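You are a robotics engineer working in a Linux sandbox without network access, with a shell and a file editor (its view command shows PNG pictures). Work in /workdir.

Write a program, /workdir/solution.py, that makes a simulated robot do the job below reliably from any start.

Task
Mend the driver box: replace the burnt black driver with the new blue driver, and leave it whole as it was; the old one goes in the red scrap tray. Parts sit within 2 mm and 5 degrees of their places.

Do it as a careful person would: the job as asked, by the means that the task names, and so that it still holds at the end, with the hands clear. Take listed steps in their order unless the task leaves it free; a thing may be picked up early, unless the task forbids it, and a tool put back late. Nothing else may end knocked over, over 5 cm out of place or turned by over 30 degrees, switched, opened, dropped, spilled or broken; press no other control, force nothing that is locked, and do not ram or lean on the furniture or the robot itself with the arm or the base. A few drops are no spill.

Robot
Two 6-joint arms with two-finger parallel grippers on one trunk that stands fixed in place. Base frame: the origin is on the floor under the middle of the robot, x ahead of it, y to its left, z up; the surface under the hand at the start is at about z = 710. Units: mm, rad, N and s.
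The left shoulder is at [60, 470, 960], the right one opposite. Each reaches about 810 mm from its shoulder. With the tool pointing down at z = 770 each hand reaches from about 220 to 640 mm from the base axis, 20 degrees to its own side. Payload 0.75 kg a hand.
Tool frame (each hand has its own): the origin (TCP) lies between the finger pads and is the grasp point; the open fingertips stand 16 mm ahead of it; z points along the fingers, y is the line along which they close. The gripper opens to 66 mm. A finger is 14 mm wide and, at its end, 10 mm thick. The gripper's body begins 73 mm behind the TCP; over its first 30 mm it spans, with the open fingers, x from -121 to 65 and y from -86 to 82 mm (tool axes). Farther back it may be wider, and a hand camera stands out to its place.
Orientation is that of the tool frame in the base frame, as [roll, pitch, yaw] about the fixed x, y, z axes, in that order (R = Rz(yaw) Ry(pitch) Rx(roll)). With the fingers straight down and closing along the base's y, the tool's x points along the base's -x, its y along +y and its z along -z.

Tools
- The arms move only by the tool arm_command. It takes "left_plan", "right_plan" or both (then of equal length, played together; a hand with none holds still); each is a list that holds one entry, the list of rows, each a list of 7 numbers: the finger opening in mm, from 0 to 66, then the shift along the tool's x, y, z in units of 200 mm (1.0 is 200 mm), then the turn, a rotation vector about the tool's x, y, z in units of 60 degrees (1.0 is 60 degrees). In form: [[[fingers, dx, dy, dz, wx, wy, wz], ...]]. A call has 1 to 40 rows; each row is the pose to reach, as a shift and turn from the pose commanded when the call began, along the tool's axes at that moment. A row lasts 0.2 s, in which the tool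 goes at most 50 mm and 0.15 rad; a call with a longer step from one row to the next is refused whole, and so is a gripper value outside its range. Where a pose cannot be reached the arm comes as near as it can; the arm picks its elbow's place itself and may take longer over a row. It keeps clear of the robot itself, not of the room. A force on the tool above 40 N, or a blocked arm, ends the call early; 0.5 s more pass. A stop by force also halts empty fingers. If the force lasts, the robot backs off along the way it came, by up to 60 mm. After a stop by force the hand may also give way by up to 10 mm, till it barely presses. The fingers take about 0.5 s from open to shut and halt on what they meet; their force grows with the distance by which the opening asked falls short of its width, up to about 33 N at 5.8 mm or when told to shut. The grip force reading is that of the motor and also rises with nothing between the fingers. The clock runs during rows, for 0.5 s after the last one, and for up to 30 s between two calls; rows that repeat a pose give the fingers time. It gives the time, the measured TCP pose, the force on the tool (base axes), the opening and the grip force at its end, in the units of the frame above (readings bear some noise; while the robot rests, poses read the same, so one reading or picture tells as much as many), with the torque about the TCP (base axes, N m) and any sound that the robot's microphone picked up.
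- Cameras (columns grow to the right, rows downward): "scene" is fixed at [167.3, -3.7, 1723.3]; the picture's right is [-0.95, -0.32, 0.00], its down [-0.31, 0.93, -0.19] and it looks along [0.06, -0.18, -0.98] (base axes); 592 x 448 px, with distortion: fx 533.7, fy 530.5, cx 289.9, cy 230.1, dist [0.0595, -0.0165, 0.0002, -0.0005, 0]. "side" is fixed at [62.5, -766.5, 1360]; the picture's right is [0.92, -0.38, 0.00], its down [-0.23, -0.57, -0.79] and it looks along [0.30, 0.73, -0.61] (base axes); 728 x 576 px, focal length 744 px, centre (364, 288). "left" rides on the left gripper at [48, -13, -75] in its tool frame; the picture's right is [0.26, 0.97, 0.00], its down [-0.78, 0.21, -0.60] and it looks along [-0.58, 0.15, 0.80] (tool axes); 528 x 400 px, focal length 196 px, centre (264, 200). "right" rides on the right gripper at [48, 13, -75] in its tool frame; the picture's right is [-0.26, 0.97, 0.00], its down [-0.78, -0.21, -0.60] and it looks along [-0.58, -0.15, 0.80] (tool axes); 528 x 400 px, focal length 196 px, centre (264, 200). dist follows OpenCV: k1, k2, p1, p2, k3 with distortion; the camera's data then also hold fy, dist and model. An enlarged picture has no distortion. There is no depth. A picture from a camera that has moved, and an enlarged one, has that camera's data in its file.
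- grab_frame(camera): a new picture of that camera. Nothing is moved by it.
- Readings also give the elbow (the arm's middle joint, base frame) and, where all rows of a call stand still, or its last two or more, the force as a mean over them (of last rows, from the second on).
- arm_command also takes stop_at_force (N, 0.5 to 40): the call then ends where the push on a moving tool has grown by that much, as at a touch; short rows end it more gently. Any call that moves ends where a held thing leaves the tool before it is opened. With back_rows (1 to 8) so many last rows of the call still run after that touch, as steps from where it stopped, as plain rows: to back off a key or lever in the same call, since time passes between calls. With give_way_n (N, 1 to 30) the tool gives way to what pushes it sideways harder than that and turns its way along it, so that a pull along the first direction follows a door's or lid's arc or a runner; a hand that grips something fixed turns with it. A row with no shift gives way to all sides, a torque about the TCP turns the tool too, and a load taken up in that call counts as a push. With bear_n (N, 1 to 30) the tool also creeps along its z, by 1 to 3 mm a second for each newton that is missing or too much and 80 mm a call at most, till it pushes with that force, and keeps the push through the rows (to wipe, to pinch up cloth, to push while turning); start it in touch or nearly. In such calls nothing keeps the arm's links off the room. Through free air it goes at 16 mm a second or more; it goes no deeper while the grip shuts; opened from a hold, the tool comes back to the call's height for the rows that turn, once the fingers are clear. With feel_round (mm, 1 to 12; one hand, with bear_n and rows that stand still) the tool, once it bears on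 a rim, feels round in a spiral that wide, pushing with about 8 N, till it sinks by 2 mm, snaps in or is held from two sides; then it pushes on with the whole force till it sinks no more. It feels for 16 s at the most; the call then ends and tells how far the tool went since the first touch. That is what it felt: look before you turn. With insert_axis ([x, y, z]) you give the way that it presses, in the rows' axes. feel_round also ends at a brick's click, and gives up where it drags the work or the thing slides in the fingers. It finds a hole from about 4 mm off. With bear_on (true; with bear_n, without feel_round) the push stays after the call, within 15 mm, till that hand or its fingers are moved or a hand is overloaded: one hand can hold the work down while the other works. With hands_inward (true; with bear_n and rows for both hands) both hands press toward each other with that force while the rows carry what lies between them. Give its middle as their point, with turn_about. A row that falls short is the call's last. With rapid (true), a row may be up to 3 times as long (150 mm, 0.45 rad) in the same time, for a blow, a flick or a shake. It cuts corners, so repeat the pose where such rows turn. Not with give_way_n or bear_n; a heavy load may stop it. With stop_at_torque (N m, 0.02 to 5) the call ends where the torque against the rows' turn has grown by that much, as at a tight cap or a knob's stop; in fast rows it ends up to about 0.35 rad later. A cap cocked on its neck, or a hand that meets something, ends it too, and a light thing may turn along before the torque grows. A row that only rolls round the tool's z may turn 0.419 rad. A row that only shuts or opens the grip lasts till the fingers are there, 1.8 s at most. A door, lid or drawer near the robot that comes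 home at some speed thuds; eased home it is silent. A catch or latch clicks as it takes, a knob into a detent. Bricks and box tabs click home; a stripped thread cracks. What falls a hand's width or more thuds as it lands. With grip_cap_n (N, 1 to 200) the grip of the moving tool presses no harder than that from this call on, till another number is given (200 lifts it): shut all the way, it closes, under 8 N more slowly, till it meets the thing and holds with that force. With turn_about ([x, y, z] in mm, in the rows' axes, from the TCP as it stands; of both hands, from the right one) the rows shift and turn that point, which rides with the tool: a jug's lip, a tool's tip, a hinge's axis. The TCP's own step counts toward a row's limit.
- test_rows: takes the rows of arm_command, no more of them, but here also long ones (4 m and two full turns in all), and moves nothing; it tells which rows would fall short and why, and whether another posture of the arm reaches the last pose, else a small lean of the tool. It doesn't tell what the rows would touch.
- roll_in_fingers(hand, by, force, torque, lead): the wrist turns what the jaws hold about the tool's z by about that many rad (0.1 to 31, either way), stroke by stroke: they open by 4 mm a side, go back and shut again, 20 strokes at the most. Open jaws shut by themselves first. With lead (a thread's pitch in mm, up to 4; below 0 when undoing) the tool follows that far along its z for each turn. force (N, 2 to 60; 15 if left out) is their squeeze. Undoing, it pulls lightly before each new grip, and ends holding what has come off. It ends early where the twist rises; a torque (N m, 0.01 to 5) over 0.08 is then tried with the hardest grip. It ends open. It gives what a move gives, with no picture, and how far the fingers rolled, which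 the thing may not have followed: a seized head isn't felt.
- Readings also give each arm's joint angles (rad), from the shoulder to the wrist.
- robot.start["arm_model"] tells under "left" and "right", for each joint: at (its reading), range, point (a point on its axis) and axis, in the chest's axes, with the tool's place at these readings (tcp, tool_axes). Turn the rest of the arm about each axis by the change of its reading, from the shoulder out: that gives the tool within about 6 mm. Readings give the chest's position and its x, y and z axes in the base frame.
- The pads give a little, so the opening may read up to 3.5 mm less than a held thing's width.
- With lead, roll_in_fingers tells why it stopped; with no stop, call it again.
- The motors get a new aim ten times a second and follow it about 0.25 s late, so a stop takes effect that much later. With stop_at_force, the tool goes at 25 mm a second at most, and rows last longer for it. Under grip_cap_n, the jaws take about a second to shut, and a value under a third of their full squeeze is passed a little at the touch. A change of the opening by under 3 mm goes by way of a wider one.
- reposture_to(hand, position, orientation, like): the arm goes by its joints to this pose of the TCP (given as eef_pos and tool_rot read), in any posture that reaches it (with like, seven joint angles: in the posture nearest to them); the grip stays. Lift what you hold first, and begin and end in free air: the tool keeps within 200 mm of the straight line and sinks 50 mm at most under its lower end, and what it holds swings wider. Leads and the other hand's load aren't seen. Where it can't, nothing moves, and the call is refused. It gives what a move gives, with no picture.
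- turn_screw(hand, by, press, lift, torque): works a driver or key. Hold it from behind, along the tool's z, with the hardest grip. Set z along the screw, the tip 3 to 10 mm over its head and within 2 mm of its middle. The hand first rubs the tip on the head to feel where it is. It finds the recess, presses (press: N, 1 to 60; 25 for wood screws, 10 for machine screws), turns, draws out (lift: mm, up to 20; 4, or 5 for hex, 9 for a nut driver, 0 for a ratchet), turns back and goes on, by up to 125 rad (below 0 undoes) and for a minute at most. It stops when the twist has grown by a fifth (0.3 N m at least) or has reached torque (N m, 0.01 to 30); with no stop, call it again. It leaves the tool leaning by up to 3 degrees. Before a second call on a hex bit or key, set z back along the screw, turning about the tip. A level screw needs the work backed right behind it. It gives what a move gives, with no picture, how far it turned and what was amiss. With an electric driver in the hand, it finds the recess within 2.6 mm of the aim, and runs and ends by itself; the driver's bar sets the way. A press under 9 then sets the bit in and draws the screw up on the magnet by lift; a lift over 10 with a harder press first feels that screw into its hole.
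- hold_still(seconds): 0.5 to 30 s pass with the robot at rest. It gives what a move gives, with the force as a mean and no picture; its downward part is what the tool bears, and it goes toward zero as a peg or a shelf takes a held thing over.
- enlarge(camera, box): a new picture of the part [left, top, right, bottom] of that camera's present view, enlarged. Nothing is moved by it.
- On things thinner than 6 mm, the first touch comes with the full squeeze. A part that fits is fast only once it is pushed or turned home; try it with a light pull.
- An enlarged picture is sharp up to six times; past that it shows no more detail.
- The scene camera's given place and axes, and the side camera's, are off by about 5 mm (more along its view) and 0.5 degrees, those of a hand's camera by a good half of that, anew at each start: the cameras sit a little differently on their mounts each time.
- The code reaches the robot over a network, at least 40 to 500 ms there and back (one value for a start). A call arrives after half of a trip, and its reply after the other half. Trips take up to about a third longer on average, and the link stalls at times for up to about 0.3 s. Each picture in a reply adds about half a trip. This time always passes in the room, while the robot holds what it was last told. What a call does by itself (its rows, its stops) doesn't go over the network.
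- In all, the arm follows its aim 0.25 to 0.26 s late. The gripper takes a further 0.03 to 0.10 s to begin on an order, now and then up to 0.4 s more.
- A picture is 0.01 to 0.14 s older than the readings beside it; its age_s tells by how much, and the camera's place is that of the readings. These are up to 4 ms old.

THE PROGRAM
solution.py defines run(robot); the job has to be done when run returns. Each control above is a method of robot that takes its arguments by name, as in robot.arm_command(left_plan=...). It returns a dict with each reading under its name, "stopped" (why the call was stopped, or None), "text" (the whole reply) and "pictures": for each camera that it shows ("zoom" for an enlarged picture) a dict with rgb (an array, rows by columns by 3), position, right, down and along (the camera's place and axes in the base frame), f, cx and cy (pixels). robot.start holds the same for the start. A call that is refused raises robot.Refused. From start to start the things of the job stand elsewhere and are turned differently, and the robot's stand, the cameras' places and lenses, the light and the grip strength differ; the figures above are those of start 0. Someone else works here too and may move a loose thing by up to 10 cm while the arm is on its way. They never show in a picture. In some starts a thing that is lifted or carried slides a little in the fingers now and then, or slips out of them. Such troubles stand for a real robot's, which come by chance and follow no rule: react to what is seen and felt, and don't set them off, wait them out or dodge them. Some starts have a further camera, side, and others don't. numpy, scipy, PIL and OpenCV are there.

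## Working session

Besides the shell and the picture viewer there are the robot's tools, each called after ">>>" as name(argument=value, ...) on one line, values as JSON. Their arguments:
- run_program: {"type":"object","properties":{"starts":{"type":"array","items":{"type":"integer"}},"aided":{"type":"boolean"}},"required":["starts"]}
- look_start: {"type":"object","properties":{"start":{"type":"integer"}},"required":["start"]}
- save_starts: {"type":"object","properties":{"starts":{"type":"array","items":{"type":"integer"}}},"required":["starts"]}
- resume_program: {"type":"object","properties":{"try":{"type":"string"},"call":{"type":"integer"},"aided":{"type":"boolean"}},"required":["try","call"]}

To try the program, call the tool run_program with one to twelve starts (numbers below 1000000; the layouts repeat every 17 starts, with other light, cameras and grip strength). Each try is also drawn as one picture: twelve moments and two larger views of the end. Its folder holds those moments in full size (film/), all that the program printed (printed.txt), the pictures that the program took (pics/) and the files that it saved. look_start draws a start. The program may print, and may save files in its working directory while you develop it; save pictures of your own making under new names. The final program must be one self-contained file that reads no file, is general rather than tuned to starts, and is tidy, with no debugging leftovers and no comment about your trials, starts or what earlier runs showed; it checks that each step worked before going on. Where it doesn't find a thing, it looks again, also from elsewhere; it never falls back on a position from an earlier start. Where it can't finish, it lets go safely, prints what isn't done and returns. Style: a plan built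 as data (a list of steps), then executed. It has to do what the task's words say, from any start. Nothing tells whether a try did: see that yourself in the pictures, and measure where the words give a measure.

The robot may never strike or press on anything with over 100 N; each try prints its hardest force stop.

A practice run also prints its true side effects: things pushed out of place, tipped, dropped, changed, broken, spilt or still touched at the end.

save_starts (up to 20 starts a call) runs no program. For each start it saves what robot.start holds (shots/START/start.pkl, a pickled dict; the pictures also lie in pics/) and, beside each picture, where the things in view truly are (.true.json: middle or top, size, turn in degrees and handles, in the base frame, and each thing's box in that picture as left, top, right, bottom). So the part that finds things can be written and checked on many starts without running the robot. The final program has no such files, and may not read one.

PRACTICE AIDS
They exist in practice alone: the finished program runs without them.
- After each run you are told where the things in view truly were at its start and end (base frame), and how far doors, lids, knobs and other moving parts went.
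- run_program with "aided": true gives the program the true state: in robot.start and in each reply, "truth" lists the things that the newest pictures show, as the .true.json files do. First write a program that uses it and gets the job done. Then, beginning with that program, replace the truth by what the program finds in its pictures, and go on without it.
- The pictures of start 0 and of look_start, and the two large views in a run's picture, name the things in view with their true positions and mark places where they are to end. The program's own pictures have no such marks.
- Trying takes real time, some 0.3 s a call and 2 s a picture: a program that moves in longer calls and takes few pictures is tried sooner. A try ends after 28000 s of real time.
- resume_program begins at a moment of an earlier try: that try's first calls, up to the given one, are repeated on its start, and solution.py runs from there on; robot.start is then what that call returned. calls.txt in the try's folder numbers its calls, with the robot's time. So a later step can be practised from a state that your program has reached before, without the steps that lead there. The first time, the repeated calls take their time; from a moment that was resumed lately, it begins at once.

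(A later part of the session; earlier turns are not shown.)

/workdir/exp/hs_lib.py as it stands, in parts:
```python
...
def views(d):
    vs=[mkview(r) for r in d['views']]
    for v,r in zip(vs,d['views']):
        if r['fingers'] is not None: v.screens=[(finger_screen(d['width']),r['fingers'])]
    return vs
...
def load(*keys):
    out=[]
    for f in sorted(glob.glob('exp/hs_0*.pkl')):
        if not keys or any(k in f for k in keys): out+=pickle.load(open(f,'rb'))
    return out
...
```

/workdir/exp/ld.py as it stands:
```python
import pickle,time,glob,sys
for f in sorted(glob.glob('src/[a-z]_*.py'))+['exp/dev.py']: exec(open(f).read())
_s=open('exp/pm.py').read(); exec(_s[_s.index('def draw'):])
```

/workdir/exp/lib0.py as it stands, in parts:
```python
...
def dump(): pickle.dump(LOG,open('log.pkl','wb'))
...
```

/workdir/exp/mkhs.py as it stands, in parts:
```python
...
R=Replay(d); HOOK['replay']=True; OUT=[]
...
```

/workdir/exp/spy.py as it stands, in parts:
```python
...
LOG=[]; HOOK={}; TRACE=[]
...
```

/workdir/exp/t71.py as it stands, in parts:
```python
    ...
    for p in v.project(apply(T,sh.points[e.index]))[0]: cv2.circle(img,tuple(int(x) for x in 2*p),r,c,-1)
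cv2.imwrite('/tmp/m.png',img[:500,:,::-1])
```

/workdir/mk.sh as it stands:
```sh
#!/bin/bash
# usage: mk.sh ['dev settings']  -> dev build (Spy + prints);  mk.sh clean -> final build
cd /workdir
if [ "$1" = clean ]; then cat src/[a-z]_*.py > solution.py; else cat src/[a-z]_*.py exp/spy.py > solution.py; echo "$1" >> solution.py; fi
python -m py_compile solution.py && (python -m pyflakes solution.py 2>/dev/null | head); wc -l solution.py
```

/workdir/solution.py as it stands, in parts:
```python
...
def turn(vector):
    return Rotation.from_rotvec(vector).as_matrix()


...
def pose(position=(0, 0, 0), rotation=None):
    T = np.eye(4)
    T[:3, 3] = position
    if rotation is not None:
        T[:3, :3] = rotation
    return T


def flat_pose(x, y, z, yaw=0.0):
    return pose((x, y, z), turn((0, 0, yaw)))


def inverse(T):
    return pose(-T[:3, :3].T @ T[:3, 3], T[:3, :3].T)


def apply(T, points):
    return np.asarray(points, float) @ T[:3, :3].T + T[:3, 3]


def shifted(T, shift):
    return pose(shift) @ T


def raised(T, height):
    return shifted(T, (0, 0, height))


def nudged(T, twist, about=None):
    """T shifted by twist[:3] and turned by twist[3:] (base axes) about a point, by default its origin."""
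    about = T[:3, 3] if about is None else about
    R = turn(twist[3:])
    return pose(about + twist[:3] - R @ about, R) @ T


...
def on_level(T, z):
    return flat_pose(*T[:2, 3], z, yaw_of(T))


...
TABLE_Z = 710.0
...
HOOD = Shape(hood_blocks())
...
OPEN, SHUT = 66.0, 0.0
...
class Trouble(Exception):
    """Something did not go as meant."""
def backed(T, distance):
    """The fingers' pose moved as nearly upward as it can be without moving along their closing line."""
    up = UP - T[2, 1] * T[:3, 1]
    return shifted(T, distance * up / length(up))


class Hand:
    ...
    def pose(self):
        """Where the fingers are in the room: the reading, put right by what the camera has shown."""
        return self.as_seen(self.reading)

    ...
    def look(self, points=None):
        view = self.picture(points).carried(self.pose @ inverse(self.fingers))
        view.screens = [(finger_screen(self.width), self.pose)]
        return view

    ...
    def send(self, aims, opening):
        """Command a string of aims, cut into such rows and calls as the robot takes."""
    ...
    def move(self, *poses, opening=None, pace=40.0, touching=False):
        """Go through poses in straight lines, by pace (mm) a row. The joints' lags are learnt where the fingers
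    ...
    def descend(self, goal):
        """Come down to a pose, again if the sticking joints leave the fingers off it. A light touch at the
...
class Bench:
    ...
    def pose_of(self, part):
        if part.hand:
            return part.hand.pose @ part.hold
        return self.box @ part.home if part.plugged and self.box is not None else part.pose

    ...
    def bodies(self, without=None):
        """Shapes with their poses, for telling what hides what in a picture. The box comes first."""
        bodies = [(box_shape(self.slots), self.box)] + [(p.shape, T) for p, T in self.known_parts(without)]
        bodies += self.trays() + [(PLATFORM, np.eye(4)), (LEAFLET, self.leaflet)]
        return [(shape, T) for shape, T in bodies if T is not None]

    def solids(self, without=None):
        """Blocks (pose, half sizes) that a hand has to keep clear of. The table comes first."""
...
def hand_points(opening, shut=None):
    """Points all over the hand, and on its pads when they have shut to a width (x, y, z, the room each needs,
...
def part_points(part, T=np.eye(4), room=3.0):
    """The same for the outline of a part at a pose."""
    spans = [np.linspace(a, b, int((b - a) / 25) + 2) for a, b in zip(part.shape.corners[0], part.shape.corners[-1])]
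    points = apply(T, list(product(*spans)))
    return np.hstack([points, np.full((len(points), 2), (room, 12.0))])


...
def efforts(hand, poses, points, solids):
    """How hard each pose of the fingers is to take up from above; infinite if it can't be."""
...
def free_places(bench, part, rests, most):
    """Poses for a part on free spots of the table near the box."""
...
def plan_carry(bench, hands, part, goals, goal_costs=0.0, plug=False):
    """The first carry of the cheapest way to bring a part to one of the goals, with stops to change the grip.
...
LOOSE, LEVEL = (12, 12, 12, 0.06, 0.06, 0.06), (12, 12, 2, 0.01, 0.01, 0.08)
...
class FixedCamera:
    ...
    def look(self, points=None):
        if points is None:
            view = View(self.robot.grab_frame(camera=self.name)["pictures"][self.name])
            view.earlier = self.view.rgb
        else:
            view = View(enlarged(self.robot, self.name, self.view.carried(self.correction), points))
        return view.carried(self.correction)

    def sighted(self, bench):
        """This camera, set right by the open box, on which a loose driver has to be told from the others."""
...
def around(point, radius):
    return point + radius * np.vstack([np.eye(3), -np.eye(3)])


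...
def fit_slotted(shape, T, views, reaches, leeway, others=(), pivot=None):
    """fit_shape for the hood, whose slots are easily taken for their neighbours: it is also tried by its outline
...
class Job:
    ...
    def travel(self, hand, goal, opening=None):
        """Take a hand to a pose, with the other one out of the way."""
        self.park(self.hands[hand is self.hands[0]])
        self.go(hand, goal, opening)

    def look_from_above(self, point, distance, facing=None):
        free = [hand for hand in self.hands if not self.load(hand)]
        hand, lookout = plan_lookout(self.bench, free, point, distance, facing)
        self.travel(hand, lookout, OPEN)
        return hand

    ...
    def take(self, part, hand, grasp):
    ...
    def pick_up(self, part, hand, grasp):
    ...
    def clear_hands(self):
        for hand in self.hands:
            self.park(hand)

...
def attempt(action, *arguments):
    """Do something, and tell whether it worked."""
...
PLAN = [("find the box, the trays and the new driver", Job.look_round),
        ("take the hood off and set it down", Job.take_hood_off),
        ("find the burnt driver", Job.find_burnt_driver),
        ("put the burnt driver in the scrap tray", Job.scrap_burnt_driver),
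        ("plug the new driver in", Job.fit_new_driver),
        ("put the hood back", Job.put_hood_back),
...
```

```bash
cd /workdir && kill 5307; pkill -f mkhs.py; cat > exp/collect2.py <<'EOF'
DS=[]
def vdict(v): return dict(rgb=v.rgb.astype(np.uint8),eye=v.eye,axes=v.axes,focal=v.focal,centre=v.centre,radial=v.radial,fingers=v.screens[0][1] if v.screens else None,earlier=None if v.earlier is None else v.earlier.astype(np.uint8))
def strict(f): return f.count*(3-2/max(f.share,.1))
def collect(job):
    b=job.bench; p=b.hood; R=job.hands[0].robot; rng=np.random.default_rng(int(abs(b.box[0,3])*1000)); TR={}
    def note():
        for t in R.truth or []:
            if 'centre' in t: TR[t['name']]=t
    def rec(k,cam,vs,kind):
        note(); DS.append(dict(n=k,kind=kind,cam=getattr(cam,'side',None) or cam.name,hand=isinstance(cam,Hand),width=getattr(cam,'width',None),views=[vdict(v) for v in vs],
            last=last,pose=None,box=b.box,slots=b.slots,scrap=b.scrap_tray,spares=b.spares_tray,leaflet=b.leaflet,burnt=None,spare=b.spare.pose,truth=dict(TR),hands=[h.pose for h in job.hands]))
    try:
      for k in range(4):
        for _ in range(3):
            if not p.hand:
                hand,grasp=plan_carry(b,job.hands,p,free_places(b,p,p.rests,30))[:2]
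                if p.plugged: job.pick_up(p,hand,grasp)
                else:
                    job.travel(hand,backed(p.pose@grasp.pose,70),grasp.opening); v=hand.look(); rec(k-1,hand,[v],'hover')
                    f=fit_slotted(HOOD,p.pose,[v],(12,8,5,3,2,1),LOOSE,b.bodies(p))
                    if f.share>.7: p.pose=f.pose
                    hand.move(backed(p.pose@grasp.pose,24),pace=12); hand.descend(p.pose@grasp.pose); job.take(p,hand,grasp)
        hand=p.hand; S=b.solids(p); H=b.pose_of(p); level=on_level(H,0) if abs(H[2,0])<.7 else flat_pose(0,0,0,np.arctan2(-H[0,1],H[1,1]))
        for _ in range(3000):
            u=rng.random()
            if u<.55: xy=(rng.choice([1,1,1,-1])*rng.uniform(45,68),rng.uniform(-90,90)); z=rng.uniform(50,95)
            elif u<.8: xy=(rng.uniform(-20,70),rng.choice([1,-1])*rng.uniform(70,150)); z=rng.uniform(50,95)
            else: xy=(rng.uniform(60,140),rng.uniform(-220,220)); z=rng.uniform(40,100)
            M=apply(b.box,(*xy,z))
            if M[0]<290: continue
            T=shifted(H,M-apply(H,HOOD.middle)); T=nudged(T,np.r_[0,0,0,0,0,rng.normal(0,.35)-(np.arctan2(-H[0,1],H[1,1])+np.pi/2)%np.pi+np.pi/2],M)
            T=nudged(T,np.r_[0,0,0,T[:3,1]*rng.normal(0,.3)],M); G=T@inverse(p.hold)
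            if efforts(hand,G[None],np.vstack([hand_points(66),part_points(p,p.hold,0.)]),S)[0]<5: break
        else: raise Trouble('no drop')
        job.travel(hand,G); hand.send([hand.aim]*3,OPEN); hand.move(raised(hand.pose,50)); hand.send([hand.aim]*3,SHUT); attempt(job.load,hand); last=p.last_pose
        job.clear_hands(); best=None
        for cam in job.cameras:
            cam=cam.sighted(b); full=cam.look(); note(); t=TR['white slotted hood']; c=np.array(t['centre'])
            z=cam.look(around(c+(*rng.uniform(-15,15,2),0),135)); rec(k,cam,[full,z],'fixed')
            if best is None:
                off=(b.box[:3,3]-TR['stepper driver box']['centre'])*(1,1,0)
                Ts=[pose(c+off,turn((0,0,np.radians(t['yaw']+90)))@turn((0,np.radians(s),0)))@pose(-HOOD.middle) for s in {t['tilt']%360,-t['tilt']%360}]
                best=max((fit_slotted(HOOD,T,[z],(8,5,3,2,1),(12,12,12,.15,.15,.1),b.bodies(p)) for T in Ts),key=strict)
        builtins.print(k,c,t['yaw'],t['tilt'],'%.2f %d'%(best.share,best.count))
        if c[2]<700 or c[0]<200: break
        hand=job.look_from_above(np.array([*last[:2,3],TABLE_Z]),260); rec(k,hand,[hand.look()],'lookout')
        p.pose=shifted(best.pose,c+off-apply(best.pose,HOOD.middle)); p.doubted=False
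    except Trouble as t: builtins.print('end:',t)
    pickle.dump(DS,open('ds.pkl','wb')); LOG.clear()
_print=print
def print(*a,**k):
    if str(a[0]).startswith('trouble'): TRACE.append(str(a[0]))
    else: _print(*a,**k)
PLAN[1:]=[('collect',collect)]
EOF
./mk.sh && cat exp/collect2.py >> solution.py && python -m py_compile solution.py
```

```text
2290 solution.py
```

>>> run_program(starts=[100,101,103,104,105,107,108,112,113,114,115,116], aided=true)

```text
start 100: the program ran to its end; ended at 124 s after 50 calls; force stops 0; side effects: none; picture: runs/051_start100/film.png
truly, at the start (base frame, mm): blue driver middle [355.0, -3.0, 768.0], turned -90.0 degrees; blue driver middle [355.0, -41.0, 768.0], turned -90.0 degrees; blue driver middle [460.0, 126.0, 722.0], turned -84.0 degrees; blue driver middle [355.0, -117.0, 768.0], turned -90.0 degrees; white slotted hood middle [355.0, -60.0, 770.0], turned -90.0 degrees; burnt black driver middle [355.0, -79.0, 768.0], turned -90.0 degrees; red scrap tray top [305.0, -260.0, 714.0], turned -90.0 degrees; red scrap tray middle [305.0, -260.0, 722.0], turned -90.0 degrees; green spares tray middle [305.0, 130.0, 714.0], turned -90.0 degrees; stepper driver box middle [355.0, -60.0, 736.0], turned -90.0 degrees; leaflet middle [607.0, 49.0, 843.0], turned -93.0 degrees
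truly, at the end (base frame, mm): blue driver middle [355.0, -3.0, 768.0], turned -90.0 degrees; blue driver middle [355.0, -41.0, 768.0], turned -90.0 degrees; blue driver middle [490.0, 160.0, 721.0], turned 0.0 degrees; blue driver middle [355.0, -117.0, 768.0], turned -90.0 degrees; white slotted hood middle [454.0, 61.0, 727.0], turned -71.0 degrees; burnt black driver middle [355.0, -79.0, 768.0], turned -90.0 degrees; red scrap tray top [305.0, -260.0, 714.0], turned -90.0 degrees; leaflet middle [607.0, 49.0, 843.0], turned -92.0 degrees; stepper driver box middle [355.0, -60.0, 736.0], turned -90.0 degrees; green spares tray middle [305.0, 130.0, 714.0], turned -90.0 degrees; red scrap tray middle [305.0, -260.0, 722.0], turned -90.0 degrees
0 [455.  61. 727.] -71.0 180 0.84 509
end: the left fingers meet something on their way down
calls 50 pics 0 robot time 123.8 real 258 cpu 43

start 101: the program ran to its end; ended at 163 s after 66 calls; force stops 0; side effects: none; picture: runs/051_start101/film.png
truly, at the start (base frame, mm): blue driver middle [305.0, -3.0, 768.0], turned -90.0 degrees; blue driver middle [305.0, -41.0, 768.0], turned -90.0 degrees; blue driver middle [338.0, 117.0, 722.0], turned -21.0 degrees; blue driver middle [305.0, -117.0, 768.0], turned -90.0 degrees; white slotted hood middle [305.0, -60.0, 770.0], turned -90.0 degrees; burnt black driver middle [305.0, -79.0, 768.0], turned -90.0 degrees; red scrap tray top [255.0, -260.0, 714.0], turned -90.0 degrees; red scrap tray middle [255.0, -260.0, 722.0], turned -90.0 degrees; stepper driver box middle [305.0, -60.0, 736.0], turned -90.0 degrees; green spares tray middle [255.0, 130.0, 714.0], turned -90.0 degrees; leaflet middle [595.0, 6.0, 843.0], turned -87.0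 degrees
truly, at the end (base frame, mm): blue driver middle [305.0, -3.0, 767.0], turned -90.0 degrees; blue driver middle [305.0, -41.0, 768.0], turned -90.0 degrees; blue driver middle [338.0, 117.0, 722.0], turned -21.0 degrees; blue driver middle [305.0, -117.0, 768.0], turned -90.0 degrees; white slotted hood middle [394.0, -83.0, 727.0], turned -92.0 degrees; burnt black driver middle [305.0, -79.0, 768.0], turned -90.0 degrees; red scrap tray top [255.0, -260.0, 714.0], turned -90.0 degrees; stepper driver box middle [305.0, -60.0, 736.0], turned -90.0 degrees; red scrap tray middle [255.0, -260.0, 722.0], turned -90.0 degrees; leaflet middle [595.0, 6.0, 843.0], turned -87.0 degrees; green spares tray middle [255.0, 130.0, 714.0], turned -90.0 degrees
0 [438.  -3. 727.] -66.0 180 0.83 571
1 [394. -83. 727.] -92.0 180 0.79 476
end: no hand can carry the hood from where it is
calls 66 pics 0 robot time 162.5 real 318 cpu 48

start 103: the program ran to its end; ended at 203 s after 92 calls; force stops 0; side effects: none; picture: runs/051_start103/film.png
truly, at the start (base frame, mm): blue driver middle [455.0, -3.0, 768.0], turned -90.0 degrees; blue driver middle [455.0, -41.0, 768.0], turned -90.0 degrees; blue driver middle [554.0, -67.0, 722.0], turned 93.0 degrees; blue driver middle [455.0, -117.0, 768.0], turned -90.0 degrees; white slotted hood middle [455.0, -60.0, 770.0], turned -90.0 degrees; burnt black driver middle [455.0, -79.0, 768.0], turned -90.0 degrees; red scrap tray top [405.0, -260.0, 714.0], turned -90.0 degrees; red scrap tray middle [405.0, -260.0, 722.0], turned -90.0 degrees; stepper driver box middle [455.0, -60.0, 736.0], turned -90.0 degrees; green spares tray middle [405.0, 130.0, 714.0], turned -90.0 degrees
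truly, at the end (base frame, mm): blue driver middle [455.0, -3.0, 768.0], turned -90.0 degrees; blue driver middle [455.0, -41.0, 768.0], turned -90.0 degrees; blue driver middle [643.0, -54.0, 721.0], turned 121.0 degrees; blue driver middle [455.0, -117.0, 768.0], turned -90.0 degrees; white slotted hood middle [613.0, -211.0, 727.0], turned -89.0 degrees; burnt black driver middle [455.0, -79.0, 767.0], turned -90.0 degrees; red scrap tray top [405.0, -260.0, 714.0], turned -90.0 degrees; red scrap tray middle [405.0, -260.0, 722.0], turned -90.0 degrees; stepper driver box middle [455.0, -60.0, 736.0], turned -90.0 degrees; leaflet middle [745.0, -3.0, 843.0], turned -74.0 degrees; green spares tray middle [405.0, 130.0, 714.0], turned -90.0 degrees
0 [ 536. -107.  750.] -81.0 69 0.91 102
1 [ 561. -160.  734.] -93.0 90 0.81 269
2 [ 556. -150.  727.] -90.0 0 0.99 533
end: the right fingers meet something on their way down
calls 92 pics 0 robot time 202.5 real 362 cpu 45

start 104: the program ran to its end; ended at 108 s after 45 calls; force stops 0; side effects: none; picture: runs/051_start104/film.png
truly, at the start (base frame, mm): blue driver middle [355.0, 47.0, 768.0], turned -90.0 degrees; blue driver middle [355.0, 9.0, 768.0], turned -90.0 degrees; blue driver middle [481.0, -77.0, 722.0], turned 46.0 degrees; blue driver middle [355.0, -67.0, 768.0], turned -90.0 degrees; white slotted hood middle [355.0, -10.0, 770.0], turned -90.0 degrees; burnt black driver middle [355.0, -29.0, 768.0], turned -90.0 degrees; red scrap tray top [305.0, -210.0, 714.0], turned -90.0 degrees; red scrap tray middle [305.0, -210.0, 722.0], turned -90.0 degrees; stepper driver box middle [355.0, -10.0, 736.0], turned -90.0 degrees; green spares tray middle [305.0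, 180.0, 714.0], turned -90.0 degrees; leaflet middle [660.0, -89.0, 843.0], turned -92.0 degrees
truly, at the end (base frame, mm): blue driver middle [355.0, 47.0, 768.0], turned -90.0 degrees; blue driver middle [355.0, 9.0, 768.0], turned -90.0 degrees; blue driver middle [481.0, -77.0, 722.0], turned 46.0 degrees; blue driver middle [355.0, -67.0, 768.0], turned -90.0 degrees; white slotted hood middle [209.0, -23.0, 727.0], turned -86.0 degrees; burnt black driver middle [355.0, -29.0, 768.0], turned -90.0 degrees; red scrap tray top [305.0, -210.0, 714.0], turned -90.0 degrees; stepper driver box middle [355.0, -10.0, 736.0], turned -90.0 degrees; green spares tray middle [305.0, 180.0, 714.0], turned -90.0 degrees; red scrap tray middle [305.0, -210.0, 722.0], turned -90.0 degrees; leaflet middle [660.0, -89.0, 843.0], turned -92.0 degrees
0 [209. -23. 727.] -86.0 180 0.94 312
end: no hand can carry the hood from where it is
calls 45 pics 0 robot time 107.4 real 217 cpu 30

start 105: the program ran to its end; ended at 140 s after 48 calls; force stops 0; side effects: none; picture: runs/051_start105/film.png
truly, at the start (base frame, mm): blue driver middle [305.0, 97.0, 768.0], turned -90.0 degrees; blue driver middle [305.0, 59.0, 768.0], turned -90.0 degrees; blue driver middle [430.0, 165.0, 722.0], turned 66.0 degrees; blue driver middle [305.0, -17.0, 768.0], turned -90.0 degrees; white slotted hood middle [305.0, 40.0, 770.0], turned -90.0 degrees; burnt black driver middle [305.0, 21.0, 768.0], turned -90.0 degrees; red scrap tray top [255.0, -160.0, 714.0], turned -90.0 degrees; red scrap tray middle [255.0, -160.0, 722.0], turned -90.0 degrees; stepper driver box middle [305.0, 40.0, 736.0], turned -90.0 degrees; green spares tray middle [255.0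, 230.0, 714.0], turned -90.0 degrees; leaflet middle [597.0, 36.0, 843.0], turned -83.0 degrees
truly, at the end (base frame, mm): blue driver middle [305.0, 97.0, 768.0], turned -90.0 degrees; blue driver middle [305.0, 59.0, 768.0], turned -90.0 degrees; blue driver middle [430.0, 165.0, 722.0], turned 66.0 degrees; blue driver middle [305.0, -17.0, 768.0], turned -90.0 degrees; white slotted hood middle [474.0, 58.0, 727.0], turned -84.0 degrees; burnt black driver middle [305.0, 21.0, 768.0], turned -90.0 degrees; red scrap tray top [255.0, -160.0, 714.0], turned -90.0 degrees; stepper driver box middle [305.0, 40.0, 736.0], turned -90.0 degrees; leaflet middle [597.0, 36.0, 843.0], turned -84.0 degrees; green spares tray middle [255.0, 230.0, 714.0], turned -90.0 degrees; red scrap tray middle [255.0, -160.0, 722.0], turned -90.0 degrees
0 [474.  58. 727.] -84.0 180 0.76 599
end: no hand can carry the hood from where it is
calls 48 pics 0 robot time 139.3 real 285 cpu 59

start 107: the program ran to its end; ended at 171 s after 65 calls; force stops 0; side effects: none; picture: runs/051_start107/film.png
truly, at the start (base frame, mm): blue driver middle [405.0, -3.0, 768.0], turned -90.0 degrees; blue driver middle [405.0, -41.0, 768.0], turned -90.0 degrees; blue driver middle [448.0, 95.0, 722.0], turned 3.0 degrees; blue driver middle [405.0, -117.0, 768.0], turned -90.0 degrees; white slotted hood middle [405.0, -60.0, 770.0], turned -90.0 degrees; burnt black driver middle [405.0, -79.0, 768.0], turned -90.0 degrees; red scrap tray top [355.0, -260.0, 714.0], turned -90.0 degrees; green spares tray middle [355.0, 130.0, 714.0], turned -90.0 degrees; stepper driver box middle [405.0, -60.0, 736.0], turned -90.0 degrees; red scrap tray middle [355.0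, -260.0, 722.0], turned -90.0 degrees; leaflet middle [710.0, -147.0, 843.0], turned -86.0 degrees
truly, at the end (base frame, mm): blue driver middle [405.0, -3.0, 768.0], turned -90.0 degrees; blue driver middle [405.0, -41.0, 768.0], turned -90.0 degrees; blue driver middle [448.0, 95.0, 722.0], turned 3.0 degrees; blue driver middle [405.0, -117.0, 768.0], turned -90.0 degrees; white slotted hood middle [238.0, -31.0, 727.0], turned -105.0 degrees; burnt black driver middle [405.0, -79.0, 768.0], turned -90.0 degrees; red scrap tray top [355.0, -260.0, 714.0], turned -90.0 degrees; stepper driver box middle [405.0, -60.0, 736.0], turned -90.0 degrees; green spares tray middle [355.0, 130.0, 714.0], turned -90.0 degrees; red scrap tray middle [355.0, -260.0, 722.0], turned -90.0 degrees; leaflet middle [710.0, -147.0, 843.0], turned -86.0 degrees
0 [ 516. -264.  727.] -88.0 0 0.96 505
1 [238. -31. 727.] -105.0 180 0.88 533
end: no hand can carry the hood from where it is
calls 65 pics 0 robot time 170.3 real 315 cpu 46

start 108: the program ran to its end; ended at 108 s after 50 calls; force stops 0; side effects: none; picture: runs/051_start108/film.png
truly, at the start (base frame, mm): blue driver middle [455.0, 97.0, 768.0], turned -90.0 degrees; blue driver middle [455.0, 59.0, 768.0], turned -90.0 degrees; blue driver middle [548.0, 242.0, 718.0], turned 2.0 degrees; blue driver middle [455.0, -17.0, 768.0], turned -90.0 degrees; white slotted hood middle [455.0, 40.0, 770.0], turned -90.0 degrees; burnt black driver middle [455.0, 21.0, 768.0], turned -90.0 degrees; red scrap tray top [405.0, -160.0, 714.0], turned -90.0 degrees; green spares tray middle [479.0, 246.0, 714.0], turned -70.0 degrees; stepper driver box middle [455.0, 40.0, 736.0], turned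 -90.0 degrees; red scrap tray middle [405.0, -160.0, 722.0], turned -90.0 degrees
truly, at the end (base frame, mm): blue driver middle [455.0, 97.0, 768.0], turned -90.0 degrees; blue driver middle [455.0, 59.0, 768.0], turned -90.0 degrees; blue driver middle [548.0, 242.0, 718.0], turned 2.0 degrees; blue driver middle [455.0, -17.0, 768.0], turned -90.0 degrees; white slotted hood middle [675.0, 98.0, 727.0], turned -94.0 degrees; burnt black driver middle [455.0, 21.0, 768.0], turned -90.0 degrees; red scrap tray top [405.0, -160.0, 714.0], turned -90.0 degrees; stepper driver box middle [455.0, 40.0, 736.0], turned -90.0 degrees; green spares tray middle [479.0, 246.0, 714.0], turned -70.0 degrees; leaflet middle [776.0, -52.0, 843.0], turned -109.0 degrees; red scrap tray middle [405.0, -160.0, 722.0], turned -90.0 degrees
0 [675.  98. 727.] -94.0 180 0.84 495
end: no hand can carry the hood from where it is
calls 50 pics 0 robot time 108.0 real 244 cpu 40

start 112: the program ran to its end; ended at 223 s after 99 calls; force stops 0; side effects: none; picture: runs/051_start112/film.png
truly, at the start (base frame, mm): blue driver middle [405.0, 147.0, 768.0], turned -90.0 degrees; blue driver middle [405.0, 109.0, 768.0], turned -90.0 degrees; blue driver middle [504.0, 247.0, 722.0], turned 32.0 degrees; blue driver middle [405.0, 33.0, 768.0], turned -90.0 degrees; white slotted hood middle [405.0, 90.0, 770.0], turned -90.0 degrees; burnt black driver middle [405.0, 71.0, 768.0], turned -90.0 degrees; red scrap tray top [355.0, -110.0, 714.0], turned -90.0 degrees; red scrap tray middle [355.0, -110.0, 722.0], turned -90.0 degrees; stepper driver box middle [405.0, 90.0, 736.0], turned -90.0 degrees; green spares tray middle [355.0, 280.0, 714.0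], turned -90.0 degrees; leaflet middle [735.0, -41.0, 843.0], turned -94.0 degrees
truly, at the end (base frame, mm): blue driver middle [405.0, 147.0, 768.0], turned -90.0 degrees; blue driver middle [405.0, 109.0, 768.0], turned -90.0 degrees; blue driver middle [504.0, 247.0, 722.0], turned 32.0 degrees; blue driver middle [405.0, 33.0, 768.0], turned -90.0 degrees; white slotted hood middle [267.0, 84.0, 727.0], turned -104.0 degrees; burnt black driver middle [405.0, 71.0, 768.0], turned -90.0 degrees; red scrap tray top [355.0, -110.0, 714.0], turned -90.0 degrees; stepper driver box middle [405.0, 90.0, 736.0], turned -90.0 degrees; red scrap tray middle [355.0, -110.0, 722.0], turned -90.0 degrees; green spares tray middle [355.0, 280.0, 714.0], turned -90.0 degrees; leaflet middle [735.0, -41.0, 843.0], turned -94.0 degrees
0 [503. 123. 734.] -77.0 90 0.95 141
1 [302. 159. 727.] -80.0 0 0.92 741
2 [275. 169. 727.] -86.0 180 0.79 665
end: the right arm stopped: stopped in row 9 (right hand): the held thing left the tool; the commanded pose is now the measured one
calls 99 pics 0 robot time 222.6 real 439 cpu 70

start 113: the program crashed; ended at 96 s after 44 calls; force stops 0; side effects: none; picture: runs/051_start113/film.png
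truly, at the start (base frame, mm): blue driver middle [455.0, 47.0, 768.0], turned -90.0 degrees; blue driver middle [455.0, 9.0, 768.0], turned -90.0 degrees; blue driver middle [497.0, -148.0, 722.0], turned 172.0 degrees; blue driver middle [455.0, -67.0, 768.0], turned -90.0 degrees; white slotted hood middle [455.0, -10.0, 770.0], turned -90.0 degrees; burnt black driver middle [455.0, -29.0, 768.0], turned -90.0 degrees; red scrap tray top [405.0, -210.0, 714.0], turned -90.0 degrees; stepper driver box middle [455.0, -10.0, 736.0], turned -90.0 degrees; green spares tray middle [405.0, 180.0, 714.0], turned -90.0 degrees; red scrap tray middle [405.0, -210.0, 722.0], turned -90.0 degrees; leaflet middle [759.0, 7.0, 843.0], turned -91.0 degrees
truly, at the end (base frame, mm): blue driver middle [455.0, 47.0, 768.0], turned -90.0 degrees; blue driver middle [455.0, 9.0, 768.0], turned -90.0 degrees; blue driver middle [497.0, -148.0, 722.0], turned 172.0 degrees; blue driver middle [454.0, -67.0, 768.0], turned -90.0 degrees; white slotted hood middle [271.0, 57.0, 727.0], turned -111.0 degrees; burnt black driver middle [455.0, -29.0, 768.0], turned -90.0 degrees; red scrap tray top [405.0, -210.0, 714.0], turned -90.0 degrees; red scrap tray middle [405.0, -210.0, 722.0], turned -90.0 degrees; green spares tray middle [405.0, 180.0, 714.0], turned -90.0 degrees
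calls 44 pics 22 robot time 94.4 real 194 cpu 22
Traceback (most recent call last):
  File "solution.py", line 2286, in run
    try: _run(robot)
         ~~~~^^^^^^^
  File "solution.py", line 2131, in run
    if attempt(step, job):
       ~~~~~~~^^^^^^^^^^^
  File "solution.py", line 2108, in attempt
    action(*arguments)
    ~~~~~~^^^^^^^^^^^^
  File "solution.py", line 2279, in g
    def g(j): STEP[0]=w; return f(j)
                                ~^^^
  File "solution.py", line 2331, in collect
    off=(b.box[:3,3]-TR['stepper driver box']['centre'])*(1,1,0)
                     ~~^^^^^^^^^^^^^^^^^^^^^^
KeyError: 'stepper driver box'

start 114: the program ran to its end; ended at 109 s after 38 calls; force stops 0; side effects: none; picture: runs/051_start114/film.png
truly, at the start (base frame, mm): blue driver middle [355.0, 97.0, 768.0], turned -90.0 degrees; blue driver middle [355.0, 59.0, 768.0], turned -90.0 degrees; blue driver middle [455.0, 139.0, 722.0], turned -45.0 degrees; blue driver middle [355.0, -17.0, 768.0], turned -90.0 degrees; white slotted hood middle [355.0, 40.0, 770.0], turned -90.0 degrees; burnt black driver middle [355.0, 21.0, 768.0], turned -90.0 degrees; red scrap tray top [305.0, -160.0, 714.0], turned -90.0 degrees; green spares tray middle [305.0, 230.0, 714.0], turned -90.0 degrees; stepper driver box middle [355.0, 40.0, 736.0], turned -90.0 degrees; red scrap tray middle [305.0, -160.0, 722.0], turned -90.0 degrees; leaflet middle [629.0, -51.0, 843.0], turned -98.0 degrees
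truly, at the end (base frame, mm): blue driver middle [355.0, 97.0, 768.0], turned -90.0 degrees; blue driver middle [355.0, 59.0, 768.0], turned -90.0 degrees; blue driver middle [455.0, 139.0, 722.0], turned -45.0 degrees; blue driver middle [355.0, -17.0, 768.0], turned -90.0 degrees; white slotted hood middle [348.0, 48.0, 777.0], turned -90.0 degrees; burnt black driver middle [355.0, 21.0, 768.0], turned -90.0 degrees; red scrap tray top [305.0, -160.0, 714.0], turned -90.0 degrees; stepper driver box middle [355.0, 40.0, 736.0], turned -90.0 degrees; green spares tray middle [305.0, 230.0, 714.0], turned -90.0 degrees; leaflet middle [629.0, -51.0, 843.0], turned -98.0 degrees; red scrap tray middle [305.0, -160.0, 722.0], turned -90.0 degrees
end: the left arm stopped: stopped in row 8 (left hand): the held thing left the tool; the commanded pose is now the measured one
calls 38 pics 0 robot time 108.5 real 244 cpu 51

start 115: the program ran to its end; ended at 114 s after 50 calls; force stops 0; side effects: none; picture: runs/051_start115/film.png
truly, at the start (base frame, mm): blue driver middle [455.0, -53.0, 768.0], turned -90.0 degrees; blue driver middle [455.0, -91.0, 768.0], turned -90.0 degrees; blue driver middle [555.0, 23.0, 722.0], turned 77.0 degrees; blue driver middle [455.0, -167.0, 768.0], turned -90.0 degrees; white slotted hood middle [455.0, -110.0, 770.0], turned -90.0 degrees; burnt black driver middle [455.0, -129.0, 768.0], turned -90.0 degrees; red scrap tray top [405.0, -310.0, 714.0], turned -90.0 degrees; green spares tray middle [405.0, 80.0, 714.0], turned -90.0 degrees; red scrap tray middle [405.0, -310.0, 722.0], turned -90.0 degrees; stepper driver box middle [455.0, -110.0, 736.0], turned -90.0 degrees; leaflet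 middle [774.0, -189.0, 843.0], turned -87.0 degrees
truly, at the end (base frame, mm): blue driver middle [455.0, -53.0, 768.0], turned -90.0 degrees; blue driver middle [455.0, -91.0, 768.0], turned -90.0 degrees; blue driver middle [555.0, 23.0, 722.0], turned 77.0 degrees; blue driver middle [455.0, -167.0, 768.0], turned -90.0 degrees; white slotted hood middle [380.0, -238.0, 749.0], turned -63.0 degrees; burnt black driver middle [455.0, -129.0, 768.0], turned -90.0 degrees; red scrap tray top [405.0, -310.0, 714.0], turned -90.0 degrees; red scrap tray middle [405.0, -310.0, 722.0], turned -90.0 degrees; stepper driver box middle [455.0, -110.0, 736.0], turned -90.0 degrees; green spares tray middle [405.0, 80.0, 714.0], turned -90.0 degrees; leaflet middle [774.0, -189.0, 843.0], turned -87.0 degrees
0 [ 380. -238.  749.] -63.0 165 0.83 671
end: the right fingers meet something on their way down
calls 50 pics 0 robot time 113.5 real 207 cpu 27

start 116: the program ran to its end; ended at 234 s after 106 calls; force stops 0; side effects: db driver2 on the floor; picture: runs/051_start116/film.png
truly, at the start (base frame, mm): blue driver middle [405.0, -3.0, 768.0], turned -90.0 degrees; blue driver middle [405.0, -41.0, 768.0], turned -90.0 degrees; blue driver middle [463.0, 144.0, 722.0], turned -170.0 degrees; blue driver middle [405.0, -117.0, 768.0], turned -90.0 degrees; white slotted hood middle [405.0, -60.0, 770.0], turned -90.0 degrees; burnt black driver middle [405.0, -79.0, 768.0], turned -90.0 degrees; red scrap tray top [355.0, -260.0, 714.0], turned -90.0 degrees; green spares tray middle [355.0, 130.0, 714.0], turned -90.0 degrees; stepper driver box middle [405.0, -60.0, 736.0], turned -90.0 degrees; red scrap tray middle [355.0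, -260.0, 722.0], turned -90.0 degrees; leaflet middle [658.0, -169.0, 843.0], turned -91.0 degrees
truly, at the end (base frame, mm): blue driver middle [405.0, -3.0, 768.0], turned -90.0 degrees; blue driver middle [405.0, -41.0, 768.0], turned -91.0 degrees; blue driver middle [-47.0, 1141.0, 11.0], turned 81.0 degrees; blue driver middle [405.0, -117.0, 768.0], turned -90.0 degrees; white slotted hood middle [463.0, 151.0, 727.0], turned -124.0 degrees; burnt black driver middle [405.0, -79.0, 768.0], turned -90.0 degrees; red scrap tray top [355.0, -260.0, 714.0], turned -90.0 degrees; green spares tray middle [355.0, 130.0, 714.0], turned -90.0 degrees; stepper driver box middle [405.0, -60.0, 736.0], turned -90.0 degrees; red scrap tray middle [355.0, -260.0, 722.0], turned -90.0 degrees; leaflet middle [658.0, -169.0, 843.0], turned -91.0 degrees
0 [296.  34. 732.] -85.0 12 0.90 607
1 [503.  54. 734.] -94.0 90 0.84 495
2 [366.  69. 733.] -176.0 165 0.74 595
3 [463. 151. 727.] -124.0 180 0.74 502
calls 106 pics 0 robot time 233.3 real 399 cpu 43
```

```bash
cd /workdir && cp exp/solution_050.py solution.py; cat >> exp/hs_lib.py <<'EOF'
def load2():
    out=[]
    for f in sorted(glob.glob('runs/05[1-9]_*/ds.pkl')):
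        for d in pickle.load(open(f,'rb')):
            d['run']=f.split('/')[1]; d['near']=apply(d['last'],HOOD.middle); d['reach']=450; out.append(d)
    return out
def loadall():
    out=load2()
    for d in load('123','102','109'):
        d['kind']='fixed' if not d['hand'] else 'lookout' if d['reach']>200 else 'hover'; out.append(d)
    return out
EOF
python - <<'EOF'
exec(open('/workdir/exp/hs_lib.py').read())
D=[d for d in load2() if d['cam']=='scene']
ims=[]
for d in D:
    v=views(d)[1]; t=d['truth']['white slotted hood']
    im=cv2.resize(v.rgb.astype(np.uint8),(296,224),interpolation=cv2.INTER_AREA); cv2.putText(im,'%s %d t%d'%(d['run'][-3:],d['n'],t['tilt']),(5,15),0,.5,(255,255,0),1); ims.append(im)
while len(ims)%5: ims.append(ims[0]*0)
cv2.imwrite('/tmp/m.png',np.vstack([np.hstack(ims[k:k+5]) for k in range(0,len(ims),5)])[...,::-1])
EOF
```

```text
(no output)
```

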